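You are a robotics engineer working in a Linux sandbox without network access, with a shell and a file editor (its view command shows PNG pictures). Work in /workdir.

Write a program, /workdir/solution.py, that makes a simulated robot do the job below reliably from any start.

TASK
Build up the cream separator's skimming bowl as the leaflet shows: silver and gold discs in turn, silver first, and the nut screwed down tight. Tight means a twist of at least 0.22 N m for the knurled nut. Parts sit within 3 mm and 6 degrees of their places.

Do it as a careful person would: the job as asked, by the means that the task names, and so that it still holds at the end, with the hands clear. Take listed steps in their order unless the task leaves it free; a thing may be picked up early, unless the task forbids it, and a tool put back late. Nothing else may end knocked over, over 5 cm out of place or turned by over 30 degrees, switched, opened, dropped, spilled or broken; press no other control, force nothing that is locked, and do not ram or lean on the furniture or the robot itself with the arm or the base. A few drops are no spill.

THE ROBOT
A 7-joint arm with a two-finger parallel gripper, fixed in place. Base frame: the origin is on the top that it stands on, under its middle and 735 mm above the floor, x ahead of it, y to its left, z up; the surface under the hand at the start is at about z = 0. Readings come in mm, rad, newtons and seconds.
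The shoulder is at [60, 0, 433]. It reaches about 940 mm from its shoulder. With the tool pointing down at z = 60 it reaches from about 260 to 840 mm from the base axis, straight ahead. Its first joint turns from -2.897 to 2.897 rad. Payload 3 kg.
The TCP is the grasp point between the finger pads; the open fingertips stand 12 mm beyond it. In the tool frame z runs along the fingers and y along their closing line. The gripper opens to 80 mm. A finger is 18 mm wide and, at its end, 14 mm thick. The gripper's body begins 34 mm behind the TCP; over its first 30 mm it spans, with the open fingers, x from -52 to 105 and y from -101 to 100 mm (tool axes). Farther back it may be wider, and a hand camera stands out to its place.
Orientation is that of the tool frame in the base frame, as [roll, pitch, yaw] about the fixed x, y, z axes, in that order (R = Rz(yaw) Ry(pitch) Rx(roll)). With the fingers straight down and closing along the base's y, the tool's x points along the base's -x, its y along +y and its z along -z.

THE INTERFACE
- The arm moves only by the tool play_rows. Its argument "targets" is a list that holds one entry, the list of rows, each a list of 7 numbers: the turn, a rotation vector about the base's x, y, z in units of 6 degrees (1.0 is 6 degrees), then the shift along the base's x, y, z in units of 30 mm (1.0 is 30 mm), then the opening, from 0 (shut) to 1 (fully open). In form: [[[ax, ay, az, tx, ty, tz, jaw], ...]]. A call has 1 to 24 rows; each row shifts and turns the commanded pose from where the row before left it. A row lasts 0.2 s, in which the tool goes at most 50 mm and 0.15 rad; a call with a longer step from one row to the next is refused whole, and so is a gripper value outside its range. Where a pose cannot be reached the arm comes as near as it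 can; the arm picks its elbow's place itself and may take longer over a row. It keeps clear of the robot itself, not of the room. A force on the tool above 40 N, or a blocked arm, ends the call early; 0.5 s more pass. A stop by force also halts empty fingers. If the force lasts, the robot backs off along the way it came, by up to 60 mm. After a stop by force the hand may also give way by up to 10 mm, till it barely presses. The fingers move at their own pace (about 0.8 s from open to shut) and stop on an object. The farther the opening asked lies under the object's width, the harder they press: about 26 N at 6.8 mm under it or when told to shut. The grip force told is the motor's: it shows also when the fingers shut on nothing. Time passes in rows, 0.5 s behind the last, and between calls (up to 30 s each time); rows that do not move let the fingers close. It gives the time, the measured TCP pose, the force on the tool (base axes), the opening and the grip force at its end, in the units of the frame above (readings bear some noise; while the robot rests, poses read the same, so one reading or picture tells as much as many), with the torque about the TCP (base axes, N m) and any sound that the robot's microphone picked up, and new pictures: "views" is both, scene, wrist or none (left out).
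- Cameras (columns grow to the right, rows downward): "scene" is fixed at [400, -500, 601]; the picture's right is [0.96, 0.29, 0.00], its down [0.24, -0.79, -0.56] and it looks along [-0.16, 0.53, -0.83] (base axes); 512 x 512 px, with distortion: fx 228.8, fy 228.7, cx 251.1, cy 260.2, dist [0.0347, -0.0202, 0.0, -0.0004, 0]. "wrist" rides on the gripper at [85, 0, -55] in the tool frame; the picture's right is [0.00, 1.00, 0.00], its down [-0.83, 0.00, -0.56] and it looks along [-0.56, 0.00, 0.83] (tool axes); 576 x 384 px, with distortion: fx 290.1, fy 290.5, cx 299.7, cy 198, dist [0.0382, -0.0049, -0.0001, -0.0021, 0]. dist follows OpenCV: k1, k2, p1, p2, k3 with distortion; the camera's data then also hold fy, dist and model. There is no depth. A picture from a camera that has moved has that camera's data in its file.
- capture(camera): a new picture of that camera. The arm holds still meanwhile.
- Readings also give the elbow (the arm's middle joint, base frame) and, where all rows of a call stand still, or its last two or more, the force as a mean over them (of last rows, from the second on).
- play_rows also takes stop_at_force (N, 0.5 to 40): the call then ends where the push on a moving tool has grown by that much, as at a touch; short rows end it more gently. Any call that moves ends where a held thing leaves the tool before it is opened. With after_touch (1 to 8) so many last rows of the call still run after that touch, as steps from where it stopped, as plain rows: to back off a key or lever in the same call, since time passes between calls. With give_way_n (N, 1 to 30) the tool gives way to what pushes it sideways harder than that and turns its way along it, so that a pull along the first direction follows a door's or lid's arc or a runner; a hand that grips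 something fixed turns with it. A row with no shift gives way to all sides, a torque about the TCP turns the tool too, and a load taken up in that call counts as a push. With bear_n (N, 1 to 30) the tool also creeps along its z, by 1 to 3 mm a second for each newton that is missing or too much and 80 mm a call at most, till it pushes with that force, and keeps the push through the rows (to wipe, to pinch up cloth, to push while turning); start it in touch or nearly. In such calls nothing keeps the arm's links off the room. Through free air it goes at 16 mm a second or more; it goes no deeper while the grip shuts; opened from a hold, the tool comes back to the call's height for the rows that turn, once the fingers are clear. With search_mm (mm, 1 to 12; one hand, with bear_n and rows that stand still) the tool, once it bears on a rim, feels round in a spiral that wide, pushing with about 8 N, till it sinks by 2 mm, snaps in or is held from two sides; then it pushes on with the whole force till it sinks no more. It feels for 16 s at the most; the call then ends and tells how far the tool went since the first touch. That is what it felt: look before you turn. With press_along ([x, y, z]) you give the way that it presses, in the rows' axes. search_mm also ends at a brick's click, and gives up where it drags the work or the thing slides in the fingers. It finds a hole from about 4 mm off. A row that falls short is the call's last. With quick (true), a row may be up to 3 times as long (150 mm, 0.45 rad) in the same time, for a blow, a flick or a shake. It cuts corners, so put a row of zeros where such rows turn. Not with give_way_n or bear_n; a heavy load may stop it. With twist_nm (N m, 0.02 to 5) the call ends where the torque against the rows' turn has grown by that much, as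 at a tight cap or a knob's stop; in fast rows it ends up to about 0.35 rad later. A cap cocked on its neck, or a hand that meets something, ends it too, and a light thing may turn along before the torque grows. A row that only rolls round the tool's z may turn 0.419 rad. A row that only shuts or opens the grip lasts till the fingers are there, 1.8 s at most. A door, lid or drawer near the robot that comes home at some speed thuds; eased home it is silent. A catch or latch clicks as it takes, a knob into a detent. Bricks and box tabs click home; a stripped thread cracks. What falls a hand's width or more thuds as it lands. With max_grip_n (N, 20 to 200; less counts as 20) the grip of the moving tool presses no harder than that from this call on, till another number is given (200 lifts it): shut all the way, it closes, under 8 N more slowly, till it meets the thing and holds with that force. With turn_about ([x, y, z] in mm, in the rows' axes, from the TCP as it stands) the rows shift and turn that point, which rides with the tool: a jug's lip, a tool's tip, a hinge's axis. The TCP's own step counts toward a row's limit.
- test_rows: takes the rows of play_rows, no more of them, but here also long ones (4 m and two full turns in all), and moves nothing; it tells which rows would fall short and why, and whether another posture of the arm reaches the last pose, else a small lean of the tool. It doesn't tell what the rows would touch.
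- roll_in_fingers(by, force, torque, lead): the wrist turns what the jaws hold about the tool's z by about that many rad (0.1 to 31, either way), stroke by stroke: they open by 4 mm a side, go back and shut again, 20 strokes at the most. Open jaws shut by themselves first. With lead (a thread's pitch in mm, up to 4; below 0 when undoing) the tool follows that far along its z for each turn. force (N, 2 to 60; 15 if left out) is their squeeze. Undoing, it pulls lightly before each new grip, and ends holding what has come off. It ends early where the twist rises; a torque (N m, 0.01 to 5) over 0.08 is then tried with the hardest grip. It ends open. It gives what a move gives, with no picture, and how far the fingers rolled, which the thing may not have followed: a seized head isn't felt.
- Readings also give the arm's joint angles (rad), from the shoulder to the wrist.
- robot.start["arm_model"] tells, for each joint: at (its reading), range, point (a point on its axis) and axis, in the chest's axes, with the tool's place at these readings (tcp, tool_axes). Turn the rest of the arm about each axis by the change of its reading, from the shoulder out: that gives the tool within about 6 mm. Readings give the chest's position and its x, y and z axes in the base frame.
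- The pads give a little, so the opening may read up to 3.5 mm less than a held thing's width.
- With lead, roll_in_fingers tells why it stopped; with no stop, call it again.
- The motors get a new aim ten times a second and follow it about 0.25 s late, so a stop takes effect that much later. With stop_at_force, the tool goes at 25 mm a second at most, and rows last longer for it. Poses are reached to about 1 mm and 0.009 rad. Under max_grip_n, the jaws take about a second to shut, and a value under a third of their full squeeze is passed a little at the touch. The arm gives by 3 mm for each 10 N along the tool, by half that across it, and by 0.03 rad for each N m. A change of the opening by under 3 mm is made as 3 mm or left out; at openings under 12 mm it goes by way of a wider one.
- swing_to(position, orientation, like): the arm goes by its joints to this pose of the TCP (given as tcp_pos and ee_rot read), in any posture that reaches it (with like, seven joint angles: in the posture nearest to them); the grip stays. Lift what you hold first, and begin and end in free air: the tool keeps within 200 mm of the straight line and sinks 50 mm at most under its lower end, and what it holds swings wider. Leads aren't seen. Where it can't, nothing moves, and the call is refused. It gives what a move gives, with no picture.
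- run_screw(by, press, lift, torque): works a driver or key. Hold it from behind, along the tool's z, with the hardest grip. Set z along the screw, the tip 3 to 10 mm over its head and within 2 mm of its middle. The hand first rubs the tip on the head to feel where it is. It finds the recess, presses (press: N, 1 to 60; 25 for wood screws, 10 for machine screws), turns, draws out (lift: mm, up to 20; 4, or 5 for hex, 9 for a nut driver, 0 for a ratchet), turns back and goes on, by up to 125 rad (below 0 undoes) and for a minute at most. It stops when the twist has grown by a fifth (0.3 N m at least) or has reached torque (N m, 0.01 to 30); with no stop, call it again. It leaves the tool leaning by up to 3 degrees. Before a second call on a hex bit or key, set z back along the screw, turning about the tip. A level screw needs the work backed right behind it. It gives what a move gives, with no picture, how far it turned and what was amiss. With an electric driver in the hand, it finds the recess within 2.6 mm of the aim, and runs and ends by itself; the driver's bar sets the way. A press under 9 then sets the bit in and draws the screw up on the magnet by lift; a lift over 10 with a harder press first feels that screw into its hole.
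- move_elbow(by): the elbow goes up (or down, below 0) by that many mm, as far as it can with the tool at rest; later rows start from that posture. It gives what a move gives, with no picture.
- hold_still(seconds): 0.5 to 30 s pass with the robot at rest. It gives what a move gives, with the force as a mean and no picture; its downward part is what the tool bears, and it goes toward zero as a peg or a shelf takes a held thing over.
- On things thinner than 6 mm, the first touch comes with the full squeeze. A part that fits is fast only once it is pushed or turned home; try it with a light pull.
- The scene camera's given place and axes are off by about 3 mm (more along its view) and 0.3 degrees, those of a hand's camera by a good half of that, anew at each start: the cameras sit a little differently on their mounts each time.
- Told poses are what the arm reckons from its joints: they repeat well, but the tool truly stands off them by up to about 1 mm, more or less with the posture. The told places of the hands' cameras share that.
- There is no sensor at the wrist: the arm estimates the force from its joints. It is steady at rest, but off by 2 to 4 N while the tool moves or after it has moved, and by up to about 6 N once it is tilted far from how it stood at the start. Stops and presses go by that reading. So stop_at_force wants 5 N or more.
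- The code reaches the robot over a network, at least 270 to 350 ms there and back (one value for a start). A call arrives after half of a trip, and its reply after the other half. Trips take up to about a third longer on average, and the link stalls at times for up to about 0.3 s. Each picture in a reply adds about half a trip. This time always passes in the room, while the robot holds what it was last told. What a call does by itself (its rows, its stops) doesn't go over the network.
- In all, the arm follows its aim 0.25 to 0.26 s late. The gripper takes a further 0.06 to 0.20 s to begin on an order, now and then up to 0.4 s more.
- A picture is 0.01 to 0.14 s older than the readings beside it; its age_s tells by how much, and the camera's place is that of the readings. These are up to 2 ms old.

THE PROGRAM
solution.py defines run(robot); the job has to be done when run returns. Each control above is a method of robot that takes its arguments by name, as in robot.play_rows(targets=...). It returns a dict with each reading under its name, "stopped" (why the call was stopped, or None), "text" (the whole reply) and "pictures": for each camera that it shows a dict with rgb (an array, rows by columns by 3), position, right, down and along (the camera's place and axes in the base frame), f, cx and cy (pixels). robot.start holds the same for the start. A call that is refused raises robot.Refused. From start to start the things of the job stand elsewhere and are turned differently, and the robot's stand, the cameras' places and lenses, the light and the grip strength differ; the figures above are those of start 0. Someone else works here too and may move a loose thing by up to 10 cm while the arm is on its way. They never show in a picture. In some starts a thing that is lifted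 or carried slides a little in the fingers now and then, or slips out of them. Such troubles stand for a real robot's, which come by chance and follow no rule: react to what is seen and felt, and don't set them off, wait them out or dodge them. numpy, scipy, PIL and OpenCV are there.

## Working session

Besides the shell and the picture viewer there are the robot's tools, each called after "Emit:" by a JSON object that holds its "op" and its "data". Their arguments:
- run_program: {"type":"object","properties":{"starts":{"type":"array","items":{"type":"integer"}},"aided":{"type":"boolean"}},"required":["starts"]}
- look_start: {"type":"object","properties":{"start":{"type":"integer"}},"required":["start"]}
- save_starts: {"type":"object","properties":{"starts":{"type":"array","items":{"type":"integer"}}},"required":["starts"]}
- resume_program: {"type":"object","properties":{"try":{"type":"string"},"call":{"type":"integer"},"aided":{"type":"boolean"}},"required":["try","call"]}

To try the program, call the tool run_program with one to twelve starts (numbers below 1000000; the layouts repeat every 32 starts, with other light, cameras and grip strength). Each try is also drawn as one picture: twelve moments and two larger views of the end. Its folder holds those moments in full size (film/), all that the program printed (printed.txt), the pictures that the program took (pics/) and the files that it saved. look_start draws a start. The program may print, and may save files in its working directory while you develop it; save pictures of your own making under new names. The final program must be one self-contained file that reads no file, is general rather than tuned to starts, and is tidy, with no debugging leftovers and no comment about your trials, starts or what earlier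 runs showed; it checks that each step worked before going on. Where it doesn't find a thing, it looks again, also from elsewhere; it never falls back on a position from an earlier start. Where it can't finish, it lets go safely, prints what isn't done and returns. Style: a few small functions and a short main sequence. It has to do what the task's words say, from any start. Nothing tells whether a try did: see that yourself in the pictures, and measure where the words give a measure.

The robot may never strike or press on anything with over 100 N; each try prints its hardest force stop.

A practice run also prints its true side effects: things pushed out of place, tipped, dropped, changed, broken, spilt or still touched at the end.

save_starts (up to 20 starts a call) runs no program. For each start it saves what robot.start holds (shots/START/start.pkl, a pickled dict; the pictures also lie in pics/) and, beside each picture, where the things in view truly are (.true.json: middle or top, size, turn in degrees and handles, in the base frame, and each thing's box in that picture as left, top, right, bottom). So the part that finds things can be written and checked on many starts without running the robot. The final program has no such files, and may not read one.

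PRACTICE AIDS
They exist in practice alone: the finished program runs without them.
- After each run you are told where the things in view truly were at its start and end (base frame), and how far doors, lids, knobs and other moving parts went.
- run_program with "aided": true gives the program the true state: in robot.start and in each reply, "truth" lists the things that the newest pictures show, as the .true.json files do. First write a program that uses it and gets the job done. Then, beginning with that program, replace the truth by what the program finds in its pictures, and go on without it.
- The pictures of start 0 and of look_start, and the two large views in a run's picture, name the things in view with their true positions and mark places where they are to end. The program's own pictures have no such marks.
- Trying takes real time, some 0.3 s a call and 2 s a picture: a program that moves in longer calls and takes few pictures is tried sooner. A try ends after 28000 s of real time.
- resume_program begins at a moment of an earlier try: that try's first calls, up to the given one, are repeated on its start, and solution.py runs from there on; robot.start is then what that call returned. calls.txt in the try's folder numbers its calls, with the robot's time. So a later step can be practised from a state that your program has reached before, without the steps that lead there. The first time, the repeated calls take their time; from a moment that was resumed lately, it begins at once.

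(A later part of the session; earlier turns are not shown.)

View /workdir/tmp/scenes0.png

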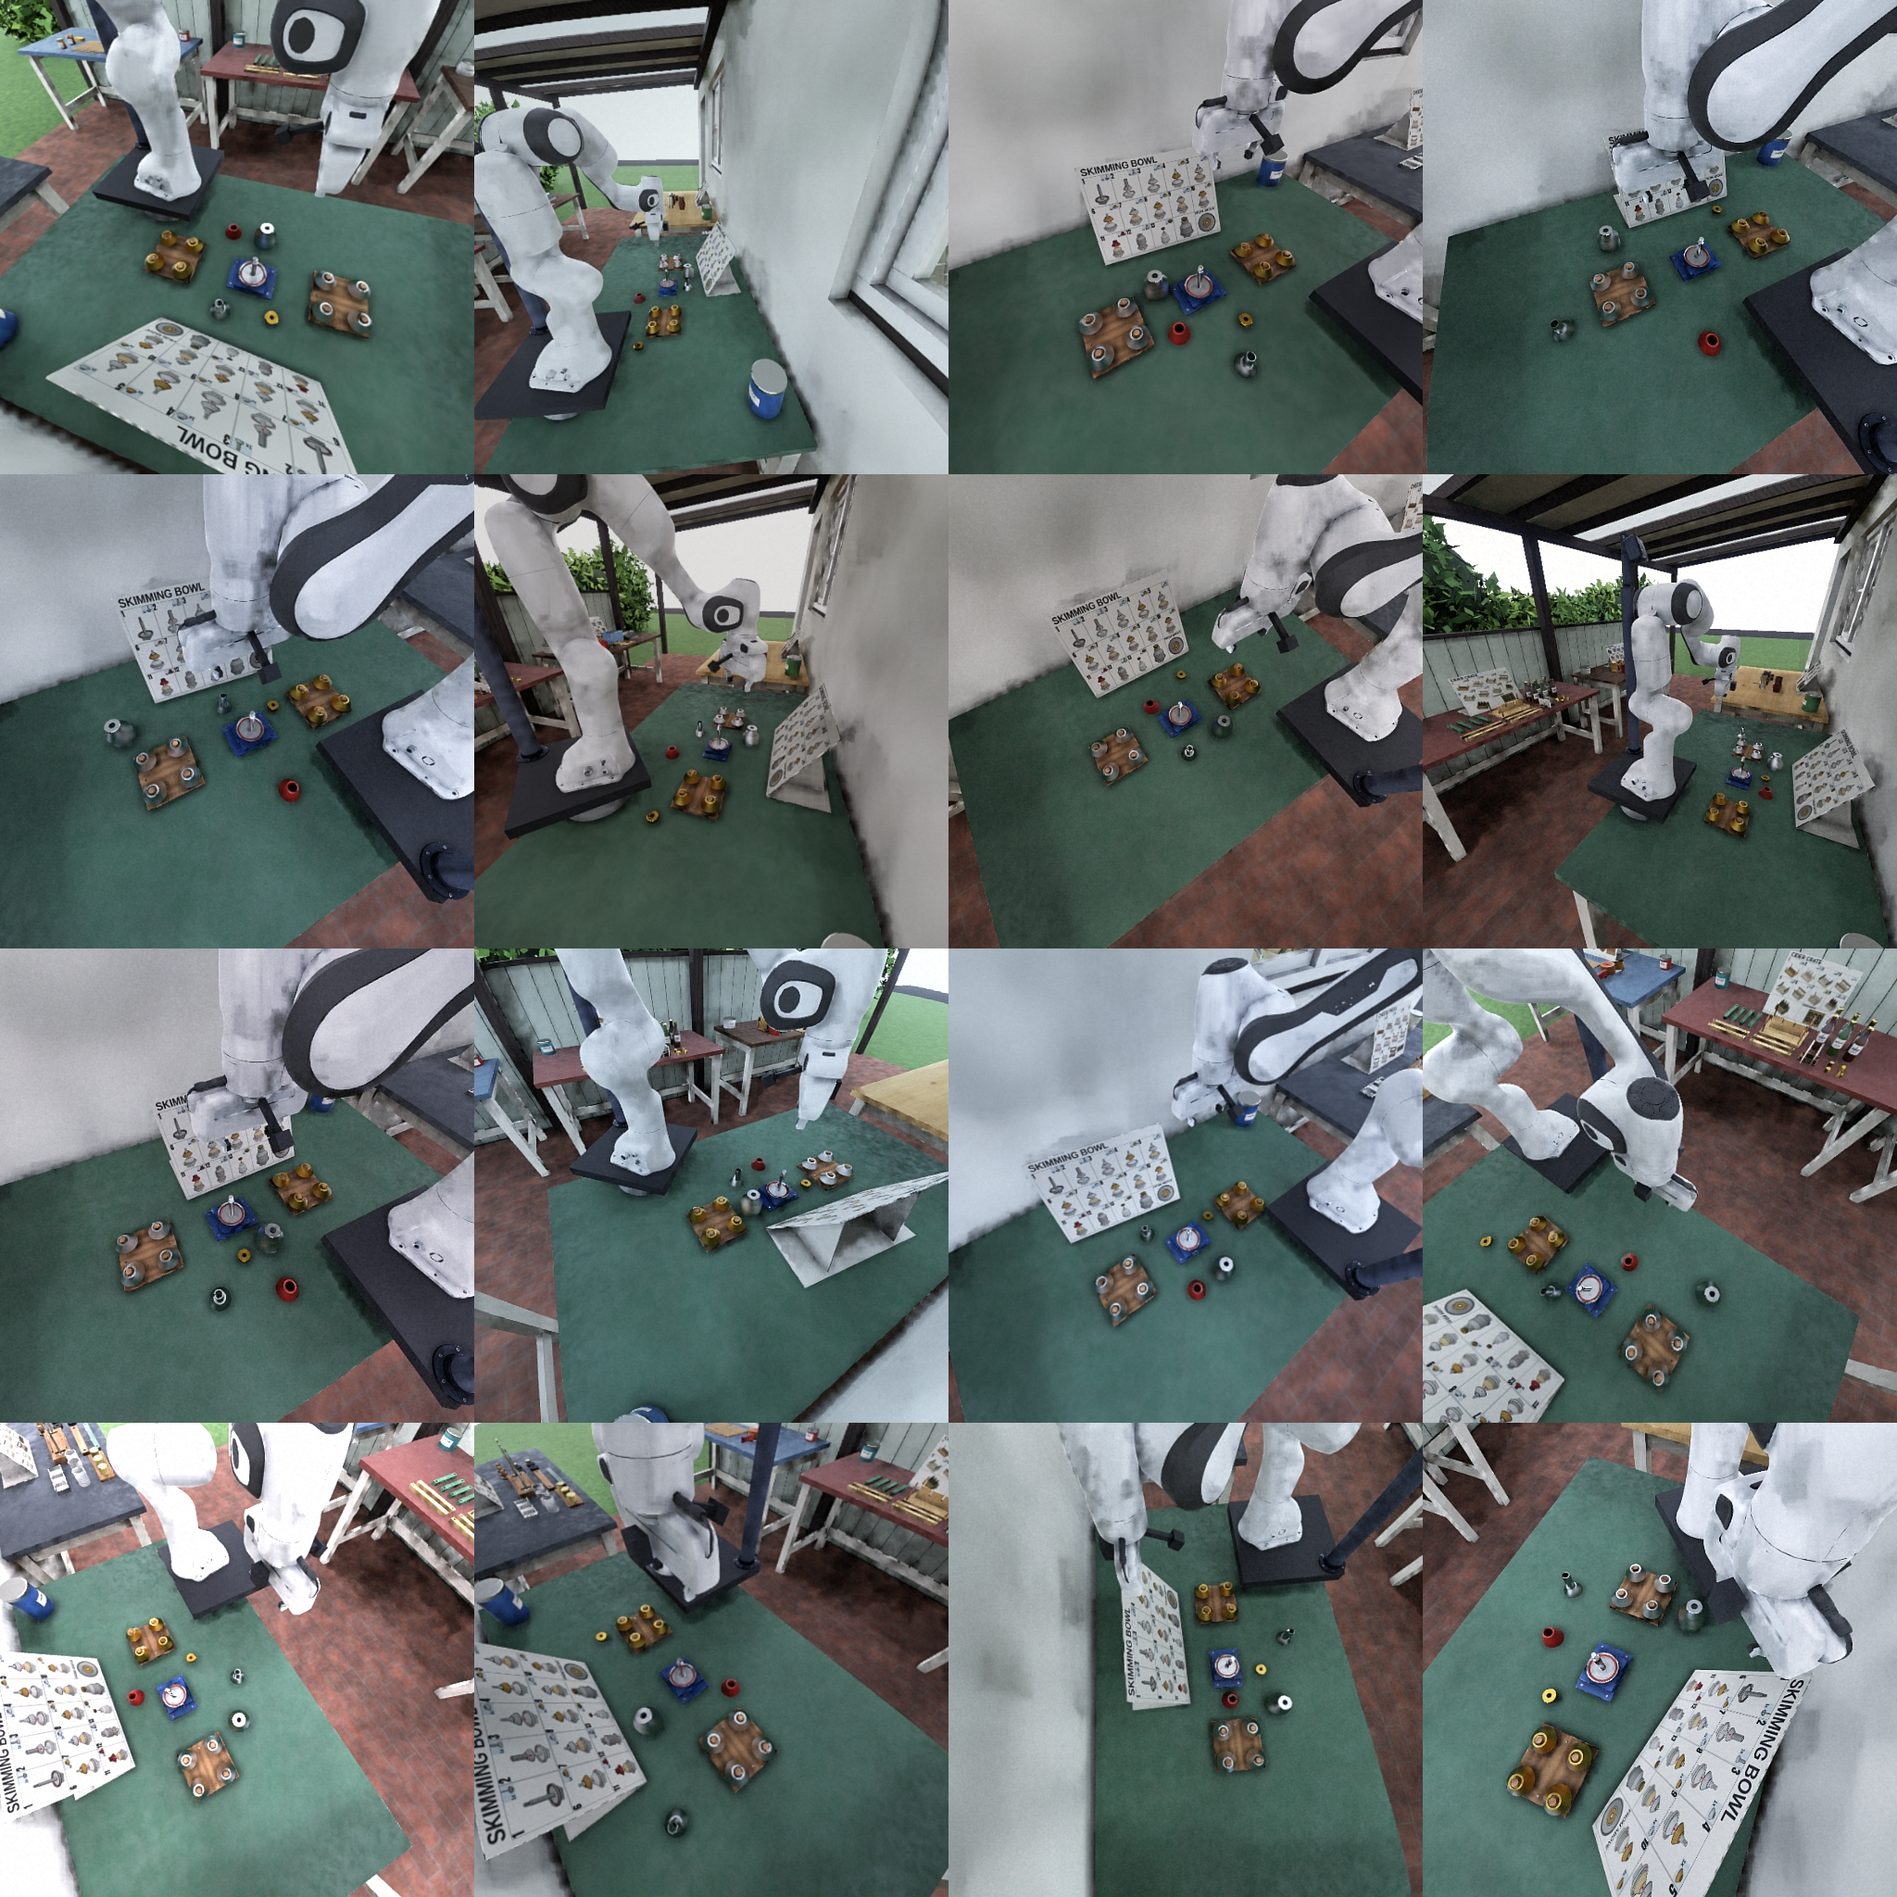

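View /workdir/tmp/wrists0.png

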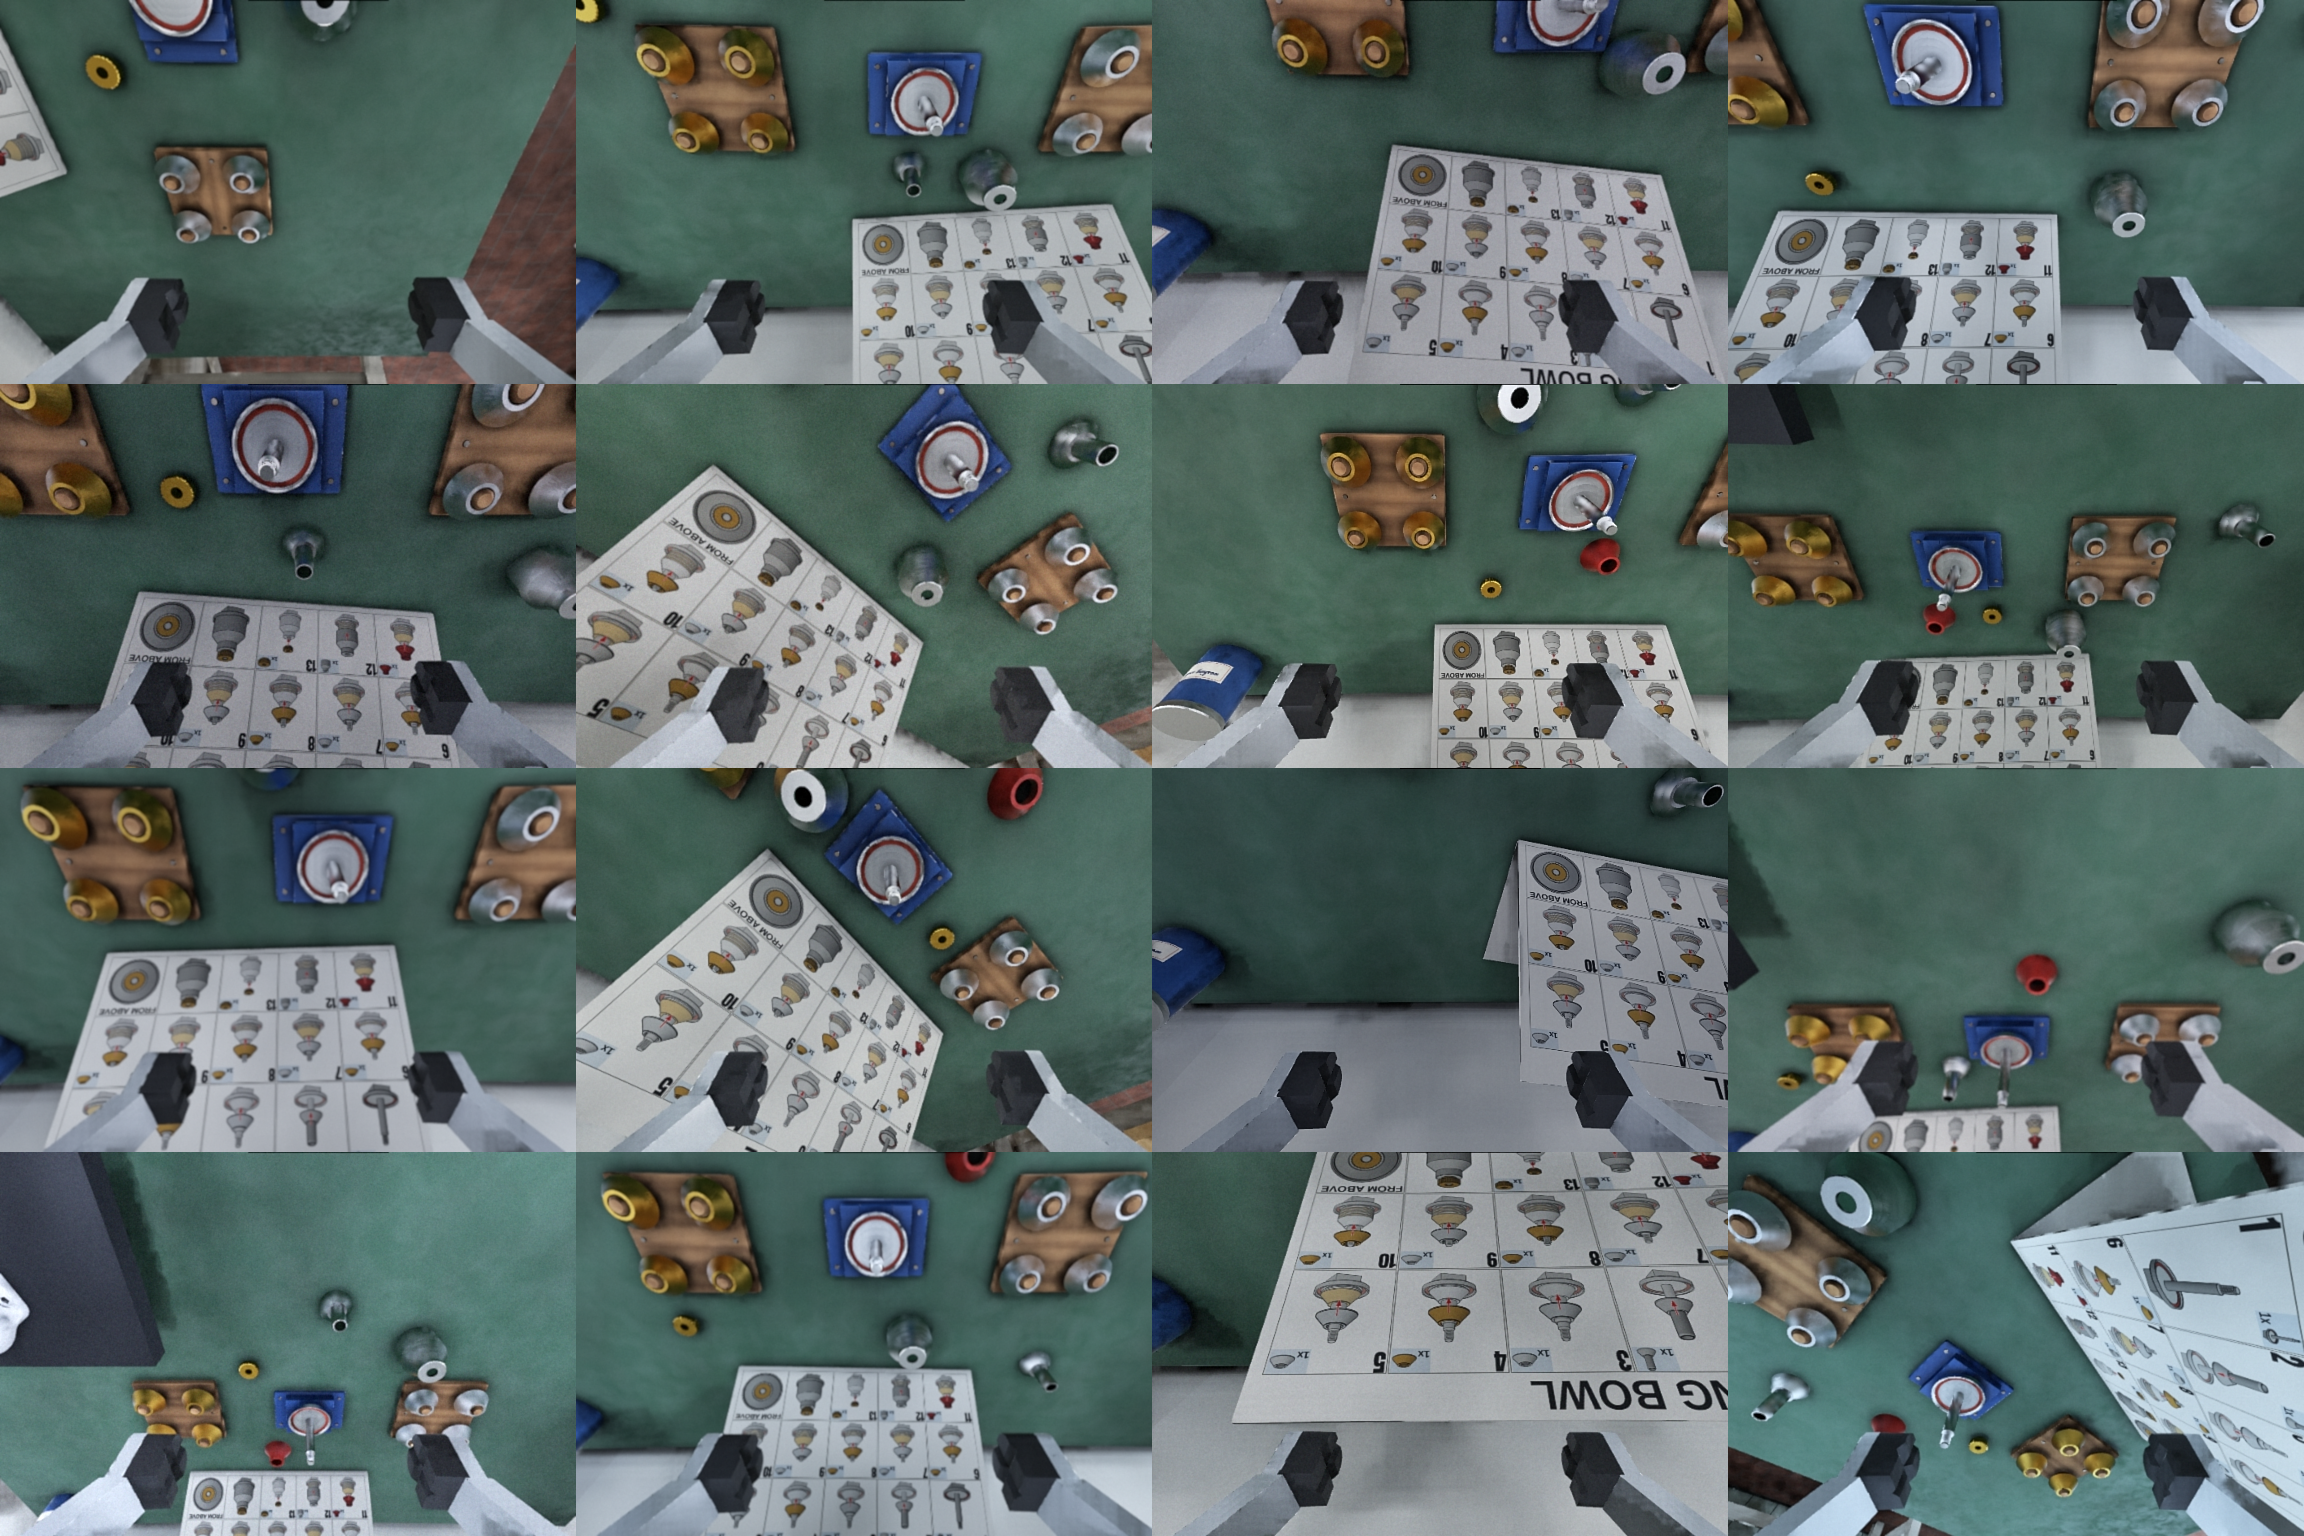

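```bash
cd /workdir; cat > solution.py <<'E'
import numpy as np
from scipy.spatial.transform import Rotation as Rot
def run(robot):
    st=robot.start
    cur=[np.array(st['tcp_pos']),Rot.from_euler('xyz',st['ee_rot'])]
    def go(p,R,views='none',jaw=1.0):
        p=np.array(p,float)
        rv=(R*cur[1].inv()).as_rotvec(); d=p-cur[0]
        n=int(max(1,np.ceil(np.linalg.norm(d)/45),np.ceil(np.linalg.norm(rv)/0.14)))
        rows=[[*(np.degrees(rv)/6/n),*(d/30/n),jaw]]*n
        while rows:
            r=robot.play_rows(targets=[rows[:24]],views=views if len(rows)<=24 else 'none'); rows=rows[24:]
        cur[0],cur[1]=p,R
        print(r['text'])
        return r
    def R(yaw,pitch=0): return Rot.from_euler('z',yaw,degrees=True)*Rot.from_euler('y',pitch,degrees=True)*Rot.from_euler('xyz',[np.pi,0,np.pi])
    # start 2: leaflet at 625,418
    go([400,418,330],R(0,-15),'both')
    go([450,520,300],R(-5,-20),'wrist')
    go([450,320,300],R(-5,-20),'wrist')
    go([450,320,200],R(-5,-15),'wrist')
    go([450,420,200],R(-5,-15),'wrist')
    go([450,520,200],R(-5,-15),'wrist')
    go([330,430,200],R(0,0),'wrist')
    go([330,430,150],R(0,0),'wrist')
    go([251,538,150],R(0,0),'wrist')
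    go([251,538,70],R(0,0),'wrist')
    go([251,538,200],R(0,0))
    go([394,534,200],R(0,0))
    go([394,534,110],R(0,0),'wrist')
    go([394,534,200],R(0,0))
    go([285,635,200],R(0,0))
    go([285,635,90],R(0,0),'wrist')
    go([285,635,200],R(0,0))
    go([110,438,200],R(60,0))
    go([110,438,100],R(60,0),'wrist')
    go([110,438,200],R(60,0))
    go([192,370,200],R(60,0))
    go([192,370,60],R(60,0),'both')
    go([192,370,200],R(60,0))
E
```

```text
(no output)
```

Emit:
{"op": "run_program", "data": {"starts": [2], "aided": true}}

```text
start 2: the program ran to its end; ended at 40 s after 23 calls; force stops 0; side effects: none; picture: runs/004_start2/film.png
truly, at the start (base frame, mm): milk distributor middle [110.0, 438.0, 32.0], turned -1.0 degrees; silver disc middle [285.0, 725.0, 36.0], turned -90.0 degrees; silver disc middle [375.0, 725.0, 36.0], turned -90.0 degrees; silver disc middle [285.0, 635.0, 36.0], turned -90.0 degrees; silver disc middle [375.0, 635.0, 36.0], turned -90.0 degrees; gold disc middle [285.0, 225.0, 36.0], turned -90.0 degrees; gold disc middle [375.0, 225.0, 36.0], turned -90.0 degrees; gold disc middle [285.0, 135.0, 36.0], turned -90.0 degrees; gold disc middle [375.0, 135.0, 36.0], turned -90.0 degrees; top disc middle [251.0, 538.0, 16.0], turned -69.0 degrees; bowl hood middle [394.0, 534.0, 38.0], turned 172.0 degrees; knurled nut middle [192.0, 370.0, 9.0], turned 126.0 degrees; bowl bottom middle [330.0, 430.0, 66.0], turned -90.0 degrees; skimming bowl leaflet middle [625.0, 418.0, 133.0], turned -97.0 degrees
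truly, at the end (base frame, mm): milk distributor middle [110.0, 438.0, 32.0], turned -1.0 degrees; silver disc middle [285.0, 725.0, 36.0], turned -90.0 degrees; silver disc middle [375.0, 725.0, 36.0], turned -90.0 degrees; silver disc middle [285.0, 635.0, 36.0], turned -90.0 degrees; silver disc middle [375.0, 635.0, 36.0], turned -90.0 degrees; gold disc middle [285.0, 225.0, 36.0], turned -90.0 degrees; gold disc middle [375.0, 225.0, 36.0], turned -90.0 degrees; top disc middle [251.0, 538.0, 16.0], turned -69.0 degrees; bowl hood middle [394.0, 534.0, 38.0], turned 172.0 degrees; knurled nut middle [192.0, 370.0, 9.0], turned 126.0 degrees; bowl bottom middle [330.0, 430.0, 66.0], turned -90.0 degrees; skimming bowl leaflet middle [625.0, 418.0, 133.0], turned -97.0 degrees
]
t: 32.3
tcp_pos: [110.0, 437.4, 199.4]
ee_rot: [-3.136, 0.002, -2.091]
contact_force: [-0.1, 1.3, -0.9]
torque: [-0.19, 0.02, -0.14]
grip_width: 79.9
finger_force: 0.0
joint angles: [0.726, 0.215, 0.674, 2.585, -0.354, 0.412, 0.665]
elbow: [122.8, 125.0, 728.0]
joints allow a turn about the tool's z of: [1.571, -4.887]
chest position: [0.0, -0.0, 433.1]
chest axes: [[1.0, 0.0, 0.0], [0.0, 1.0, 0.0], [0.0, 0.0, 1.0]]
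t: 33.8
tcp_pos: [110.2, 437.8, 99.7]
ee_rot: [3.14, -0.002, -2.094]
contact_force: [-1.2, -1.1, 1.6]
torque: [-0.06, -0.22, 0.0]
grip_width: 79.9
finger_force: 0.1
joint angles: [0.998, 0.524, 0.316, 2.475, -0.75, 0.225, 0.965]
elbow: [161.1, 203.8, 668.1]
joints allow a turn about the tool's z of: [2.269, -4.887]
chest position: [0.0, -0.0, 433.1]
chest axes: [[1.0, 0.0, 0.0], [0.0, 1.0, 0.0], [0.0, 0.0, 1.0]]
t: 35.3
tcp_pos: [110.0, 437.9, 199.7]
ee_rot: [3.138, 0.0, -2.094]
contact_force: [-1.2, 0.9, -0.4]
torque: [-0.13, -0.18, -0.2]
grip_width: 79.9
finger_force: 0.0
joint angles: [0.7, 0.218, 0.695, 2.585, -0.349, 0.41, 0.658]
elbow: [126.1, 124.1, 728.0]
joints allow a turn about the tool's z of: [1.571, -4.887]
chest position: [0.0, -0.0, 433.1]
chest axes: [[1.0, 0.0, 0.0], [0.0, 1.0, 0.0], [0.0, 0.0, 1.0]]
t: 36.8
tcp_pos: [191.9, 369.7, 199.2]
ee_rot: [3.137, 0.0, -2.094]
contact_force: [-1.6, 0.3, -0.4]
torque: [-0.16, -0.2, -0.09]
grip_width: 79.9
finger_force: 0.1
joint angles: [0.471, 0.087, 0.719, 2.747, -0.159, 0.332, 0.29]
elbow: [115.0, 89.2, 741.9]
joints allow a turn about the tool's z of: [1.745, -4.538]
chest position: [0.0, -0.0, 433.1]
chest axes: [[1.0, 0.0, 0.0], [0.0, 1.0, 0.0], [0.0, 0.0, 1.0]]
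t: 38.4
tcp_pos: [192.0, 370.4, 59.4]
ee_rot: [3.142, 0.0, -2.096]
contact_force: [-1.0, -1.3, 0.7]
torque: [0.07, -0.27, -0.17]
grip_width: 79.9
finger_force: 0.1
joint angles: [1.009, 0.593, 0.037, 2.534, -0.925, 0.026, 0.918]
elbow: [188.0, 209.1, 649.1]
joints allow a turn about the tool's z of: [2.793, -4.887]
chest position: [0.0, -0.0, 433.1]
chest axes: [[1.0, 0.0, 0.0], [0.0, 1.0, 0.0], [0.0, 0.0, 1.0]]
t: 40.3
tcp_pos: [192.3, 369.1, 199.5]
ee_rot: [-3.142, 0.001, -2.094]
contact_force: [-0.2, 0.0, -0.6]
torque: [-0.01, 0.02, -0.16]
grip_width: 79.9
finger_force: 0.0
joint angles: [0.41, 0.089, 0.773, 2.749, -0.19, 0.333, 0.314]
elbow: [117.1, 88.1, 743.1]
joints allow a turn about the tool's z of: [1.745, -4.538]
chest position: [0.0, -0.0, 433.1]
chest axes: [[1.0, 0.0, 0.0], [0.0, 1.0, 0.0], [0.0, 0.0, 1.0]]
```

```bash
cd /workdir; ls runs/004_start2 runs/004_start2/pics runs/004_start2/film; cat runs/004_start2/calls.txt | cut -c1-200 | head -5; head -30 runs/004_start2/printed.txt; python3 - <<'E'
from PIL import Image
import glob
fs=sorted(glob.glob('/workdir/runs/004_start2/pics/*wrist.png'))
print(fs)
im=Image.new('RGB',(3*576,2*384))
for i,f in enumerate(fs[-13:-7]):
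    im.paste(Image.open(f).rotate(180),((i%3)*576,(i//3)*384))
im.save('/workdir/tmp/a.png')
im=Image.new('RGB',(3*576,3*384))
for i,f in enumerate(fs[-8:]):
    im.paste(Image.open(f),((i%3)*576,(i//3)*384))
im.save('/workdir/tmp/b.png')
E
```

```text
runs/004_start2:
calls.txt
film
film.png
pics
printed.txt
solution.py

runs/004_start2/film:
00_0s.png
01_1s.png
02_1s.png
03_8s.png
04_13s.png
05_19s.png
06_19s.png
07_26s.png
08_32s.png
09_38s.png
10_38s.png
11_40s.png

runs/004_start2/pics:
000_scene.json
000_scene.png
000_wrist.json
000_wrist.png
001_scene.json
001_scene.png
001_wrist.json
001_wrist.png
002_wrist.json
002_wrist.png
003_wrist.json
003_wrist.png
004_wrist.json
004_wrist.png
006_wrist.json
006_wrist.png
007_wrist.json
007_wrist.png
008_wrist.json
008_wrist.png
010_wrist.json
010_wrist.png
011_wrist.json
011_wrist.png
012_wrist.json
012_wrist.png
016_wrist.json
016_wrist.png
020_wrist.json
020_wrist.png
024_wrist.json
024_wrist.png
027_scene.json
027_scene.png
027_wrist.json
027_wrist.png
1 1.3 s play_rows
2 3.1 s play_rows
3 5.8 s play_rows
4 8.2 s play_rows
5 9.9 s play_rows
t: 1.3
tcp_pos: [399.4, 418.6, 330.3]
ee_rot: [-3.136, 0.264, 3.14]
contact_force: [-0.8, -1.2, -0.5]
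torque: [0.18, -0.34, -0.07]
grip_width: 79.9
finger_force: 0.0
joint angles: [0.726, 0.054, 0.197, 2.328, -0.38, 0.637, 1.218]
elbow: [122.0, 77.1, 743.9]
joints allow a turn about the tool's z of: [0.873, -4.887]
chest position: [0.0, -0.0, 433.1]
chest axes: [[1.0, 0.0, 0.0], [0.0, 1.0, 0.0], [0.0, 0.0, 1.0]]
t: 3.1
tcp_pos: [450.1, 520.7, 300.4]
ee_rot: [-3.138, 0.349, 3.056]
contact_force: [-1.6, 1.2, -1.0]
torque: [-0.1, -0.44, -0.05]
grip_width: 79.9
finger_force: 0.0
joint angles: [0.82, 0.4, 0.169, 1.923, -0.571, 0.731, 1.468]
elbow: [185.0, 153.9, 692.0]
joints allow a turn about the tool's z of: [0.698, -5.411]
chest position: [0.0, -0.0, 433.1]
chest axes: [[1.0, 0.0, 0.0], [0.0, 1.0, 0.0], [0.0, 0.0, 1.0]]
t: 5.8
tcp_pos: [450.4, 320.3, 300.4]
ee_rot: [-3.14, 0.351, 3.058]
contact_force: [-1.3, 1.5, -0.5]
torque: [-0.06, -0.19, -0.13]
grip_width: 79.9
['/workdir/runs/004_start2/pics/000_wrist.png', '/workdir/runs/004_start2/pics/001_wrist.png', '/workdir/runs/004_start2/pics/002_wrist.png', '/workdir/runs/004_start2/pics/003_wrist.png', '/workdir/runs/004_start2/pics/004_wrist.png', '/workdir/runs/004_start2/pics/006_wrist.png', '/workdir/runs/004_start2/pics/007_wrist.png', '/workdir/runs/004_start2/pics/008_wrist.png', '/workdir/runs/004_start2/pics/010_wrist.png', '/workdir/runs/004_start2/pics/011_wrist.png', '/workdir/runs/004_start2/pics/012_wrist.png', '/workdir/runs/004_start2/pics/016_wrist.png', '/workdir/runs/004_start2/pics/020_wrist.png', '/workdir/runs/004_start2/pics/024_wrist.png', '/workdir/runs/004_start2/pics/027_wrist.png']
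```

View /workdir/tmp/a.png

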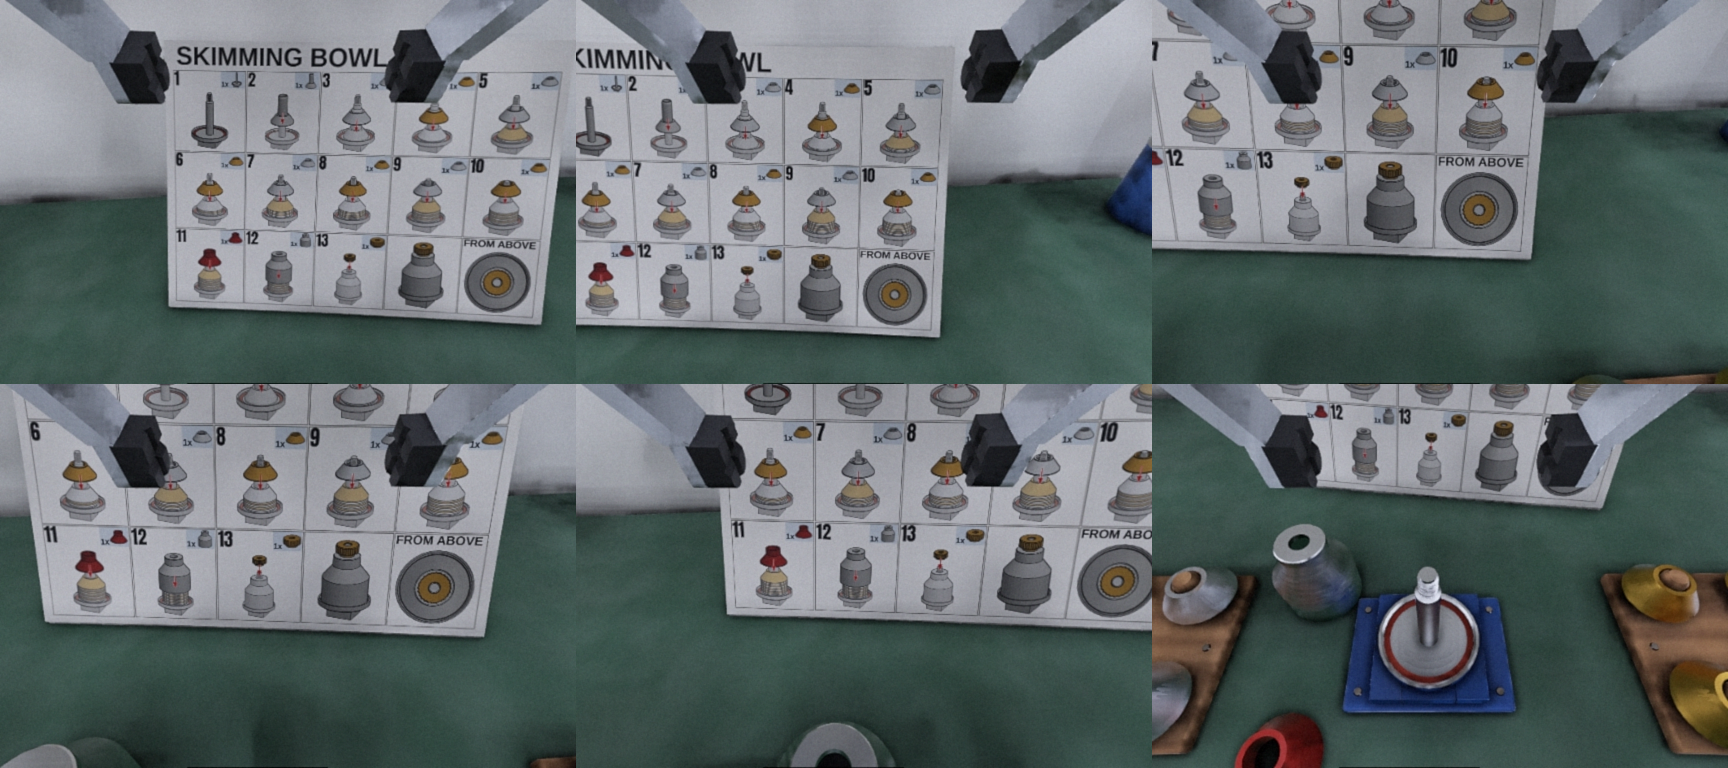

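View /workdir/tmp/b.png

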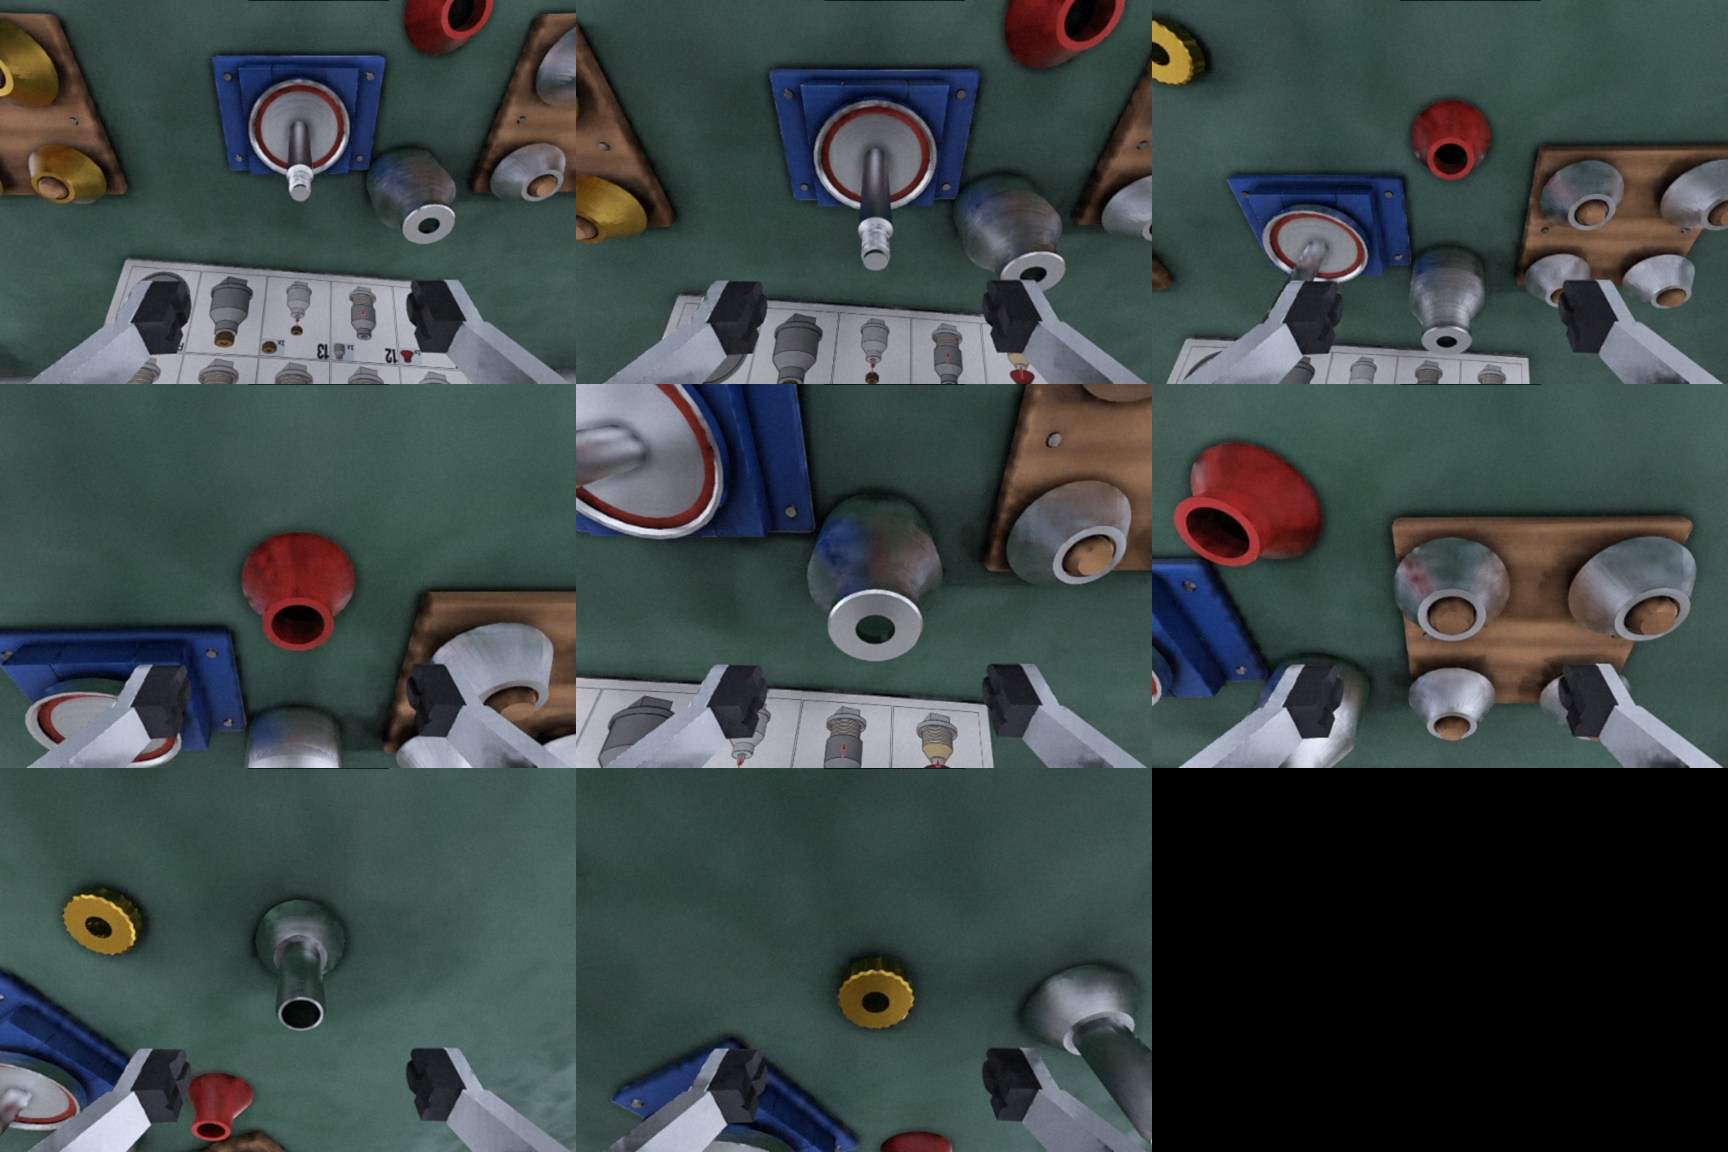

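```bash
cd /workdir; cat > tmp/sum2.py <<'E'
import json,pickle,numpy as np
for s in range(40):
    d=pickle.load(open(f'shots/{s}/start.pkl','rb'))
    T={}
    for c in('scene','wrist'):
        for t in json.load(open(f'shots/{s}/pics/000_{c}.true.json'))['things']:
            T[(t['name'],tuple(t['centre']))]=t
    am=d['arm_model']; sh=np.array(am['point'][0])
    o={}
    for (n,c),t in T.items():
        if 'leaf' in n: continue
        o.setdefault(n.split()[0][:4]+n.split()[1][:1],[]).append(int(np.hypot(c[0]-sh[0],c[1]-sh[1])))
    print(s,sh,d['chest position'],np.round(d['chest axes'][0],2),' '.join(f"{n}{sorted(v)}".replace(' ','') for n,v in sorted(o.items())))
E
python3 tmp/sum2.py; python3 -c "import scipy,cv2,numpy;print(scipy.__version__,cv2.__version__,numpy.__version__)"; python3 -c "import matplotlib" ; python3 -c "import torch"; python3 -c "import mujoco"; which gcc g++; free -g
```

```text
0 [60.  0.  0.] [0.0, -0.1, 433.0] [ 1. -0.  0.] bowlb[394] bowlh[338] goldd[186,217,276,298] knurn[517] milkd[434] silvd[556,592,642,673] topd[233]
1 [60.  0.  0.] [0.0, 0.0, 432.9] [ 1. -0.  0.] bowlb[528] bowlh[671] goldd[254,323,325,381] knurn[169] milkd[574] silvd[707,734,794,819] topd[408]
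2 [60.  0.  0.] [0.0, -0.0, 433.1] [ 1. -0.  0.] bowlb[507] bowlh[629] goldd[262,318,342,387] knurn[392] milkd[440] silvd[673,708,759,790] topd[570]
3 [60.  0.  0.] [0.1, 0.0, 433.0] [1. 0. 0.] bowlb[354] bowlh[642] goldd[226,234,315,321] knurn[429] milkd[693] silvd[489,537,571,612] topd[325]
4 [60.  0.  0.] [-0.1, -0.1, 433.2] [1. 0. 0.] bowlb[396] bowlh[763] goldd[178,215,267,293] knurn[345] milkd[492] silvd[562,597,649,678] topd[315]
5 [60.  0.  0.] [-0.2, -0.0, 433.0] [1. 0. 0.] bowlb[407] bowlh[563] goldd[242,256,332,343] knurn[199] milkd[423] silvd[549,593,630,670] topd[234]
6 [60.  0.  0.] [0.1, -0.0, 432.9] [ 1. -0.  0.] bowlb[550] bowlh[409] goldd[291,355,365,418] knurn[566] milkd[543] silvd[721,753,807,836] topd[657]
7 [60.  0.  0.] [0.0, 0.1, 433.1] [ 1. -0.  0.] bowlb[426] bowlh[653] goldd[227,257,316,338] knurn[533] milkd[778] silvd[580,620,664,699] topd[478]
8 [60.  0.  0.] [0.0, -0.0, 433.1] [ 1. -0.  0.] bowlb[466] bowlh[350] goldd[240,285,326,360] knurn[424] milkd[505] silvd[626,664,711,744] topd[337]
9 [60.  0.  0.] [0.1, 0.0, 433.1] [1. 0. 0.] bowlb[443] bowlh[365] goldd[246,276,335,357] knurn[555] milkd[300] silvd[594,636,677,714] topd[401]
10 [60.  0.  0.] [0.0, 0.1, 433.2] [ 1. -0.  0.] bowlb[509] bowlh[445] goldd[223,283,302,349] knurn[415] milkd[645] silvd[696,717,785,804] topd[551]
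11 [60.  0.  0.] [0.2, 0.0, 433.0] [ 1. -0.  0.] bowlb[550] bowlh[790] goldd[291,355,365,418] knurn[381] milkd[517] silvd[721,753,807,836] topd[544]
12 [60.  0.  0.] [-0.2, 0.1, 433.0] [ 1. -0.  0.] bowlh[620] goldd[262,318,342,387] knurn[360] milkd[469] silvd[673,708,759,790] topd[538]
13 [60.  0.  0.] [0.1, 0.0, 432.8] [ 1. -0.  0.] bowlb[439] bowlh[570] goldd[194,247,278,317] knurn[359] milkd[796] silvd[610,642,697,725] topd[508]
14 [60.  0.  0.] [-0.1, 0.1, 433.1] [ 1. -0.  0.] bowlb[509] bowlh[620] goldd[223,283,302,349] knurn[501] milkd[393] silvd[696,717,785,804] topd[614]
15 [60.  0.  0.] [0.1, -0.0, 432.9] [ 1. -0.  0.] bowlb[484] bowlh[261] goldd[683,693,772,781] knurn[613] milkd[402] silvd[185,220,274,298] topd[513]
16 [60.  0.  0.] [-0.0, 0.1, 433.2] [ 1. -0.  0.] bowlb[439] bowlh[428] goldd[194,247,278,317] knurn[332] milkd[501] silvd[610,642,697,725] topd[516]
17 [60.  0.  0.] [-0.0, -0.1, 433.1] [1. 0. 0.] bowlh[646] goldd[291,355,365,418] knurn[529] milkd[585] silvd[721,753,807,836] topd[480]
18 [60.  0.  0.] [-0.2, -0.0, 433.1] [ 1. -0.  0.] bowlb[396] bowlh[669] goldd[178,215,267,293] knurn[530] milkd[413] silvd[562,597,649,678] topd[383]
19 [60.  0.  0.] [0.0, -0.1, 433.0] [1. 0. 0.] bowlb[540] bowlh[763] goldd[243,265,332,349] knurn[441] milkd[633] silvd[742,750,832,839] topd[502]
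20 [60.  0.  0.] [0.1, 0.0, 432.8] [ 1. -0.  0.] bowlb[483] bowlh[831] goldd[221,285,297,347] knurn[589] milkd[408] silvd[658,688,745,771] topd[452]
21 [60.  0.  0.] [0.2, -0.0, 433.0] [ 1. -0.  0.] bowlb[550] bowlh[591] goldd[291,355,365,418] knurn[673] milkd[545] silvd[721,753,807,836] topd[421]
22 [60.  0.  0.] [0.1, 0.1, 433.1] [ 1. -0.  0.] bowlb[462] bowlh[456] goldd[183,253,257,311] knurn[305] milkd[714] silvd[647,670,735,756] topd[411]
23 [60.  0.  0.] [0.1, -0.0, 433.0] [ 1. -0.  0.] bowlb[439] bowlh[581] goldd[194,247,278,317] knurn[342] milkd[424] silvd[610,642,697,725] topd[544]
24 [60.  0.  0.] [-0.2, -0.0, 432.9] [1. 0. 0.] bowlb[454] bowlh[603] goldd[214,265,296,336] knurn[411] milkd[358] silvd[622,656,709,738] topd[501]
25 [60.  0.  0.] [0.1, -0.1, 433.1] [1. 0. 0.] bowlb[550] bowlh[663] goldd[291,355,365,418] knurn[583] milkd[691] silvd[721,753,807,836] topd[476]
26 [60.  0.  0.] [-0.1, -0.1, 433.1] [1. 0. 0.] bowlh[653] goldd[259,303,345,379] knurn[481] milkd[481] silvd[748,764,837,852] topd[688]
27 [60.  0.  0.] [0.1, 0.1, 433.0] [ 1. -0.  0.] bowlb[299] bowlh[426] goldd[237,279,323,355] knurn[385] milkd[563] silvd[403,459,480,529] topd[378]
28 [60.  0.  0.] [0.0, 0.2, 433.1] [ 1. -0.  0.] bowlb[507] bowlh[620] goldd[262,318,342,387] knurn[449] milkd[569] silvd[673,708,759,790] topd[380]
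29 [60.  0.  0.] [0.1, -0.2, 433.0] [ 1. -0.  0.] bowlb[483] bowlh[462] goldd[221,285,297,347] knurn[354] milkd[505] silvd[658,688,745,771] topd[565]
30 [60.  0.  0.] [-0.0, 0.0, 433.1] [1. 0. 0.] bowlb[497] bowlh[637] goldd[239,302,316,365] knurn[292] milkd[497] silvd[670,701,757,785] topd[457]
31 [60.  0.  0.] [0.0, -0.1, 433.1] [1. 0. 0.] bowlb[565] bowlh[652] goldd[309,372,383,436] knurn[298] milkd[378] silvd[733,768,819,850] topd[428]
32 [60.  0.  0.] [-0.0, 0.1, 433.2] [ 1. -0.  0.] bowlh[338] goldd[186,217,276,298] knurn[517] milkd[434] silvd[556,592,642,673] topd[233]
33 [60.  0.  0.] [0.1, 0.1, 433.0] [ 1. -0.  0.] bowlb[528] bowlh[671] goldd[254,323,325,381] knurn[169] milkd[574] silvd[707,734,794,819] topd[408]
34 [60.  0.  0.] [-0.1, -0.1, 432.9] [1. 0. 0.] bowlb[507] bowlh[629] goldd[262,318,342,387] knurn[392] milkd[440] silvd[673,708,759,790] topd[570]
35 [60.  0.  0.] [-0.0, -0.2, 433.0] [ 1. -0.  0.] bowlb[354] bowlh[642] goldd[226,234,315,321] knurn[429] milkd[693] silvd[489,537,571,612] topd[325]
36 [60.  0.  0.] [0.1, 0.2, 433.1] [1. 0. 0.] bowlb[396] bowlh[763] goldd[178,215,267,293] knurn[345] milkd[492] silvd[562,597,649,678] topd[315]
37 [60.  0.  0.] [-0.1, 0.0, 433.0] [1. 0. 0.] bowlb[407] bowlh[563] goldd[242,256,332,343] knurn[199] milkd[423] silvd[549,593,630,670] topd[234]
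38 [60.  0.  0.] [-0.0, 0.0, 432.8] [1. 0. 0.] bowlh[409] goldd[291,355,365,418] knurn[566] milkd[543] silvd[721,753,807,836] topd[657]
39 [60.  0.  0.] [0.0, 0.0, 432.9] [ 1. -0.  0.] bowlb[426] bowlh[653] goldd[227,257,316,338] knurn[533] milkd[778] silvd[580,620,664,699] topd[478]
1.16.1 4.12.0 2.3.5
               total        used        free      shared  buff/cache   available
Mem:               3           0           3           0           0           3
Swap:              0           0           0Traceback (most recent call last):
  File "<string>", line 1, in <module>
    import matplotlib
ModuleNotFoundError: No module named 'matplotlib'
Traceback (most recent call last):
  File "<string>", line 1, in <module>
    import torch
ModuleNotFoundError: No module named 'torch'
which: no gcc in (/usr/local/sbin:/usr/local/bin:/usr/sbin:/usr/bin:/sbin:/bin)
which: no g++ in (/usr/local/sbin:/usr/local/bin:/usr/sbin:/usr/bin:/sbin:/bin)
```

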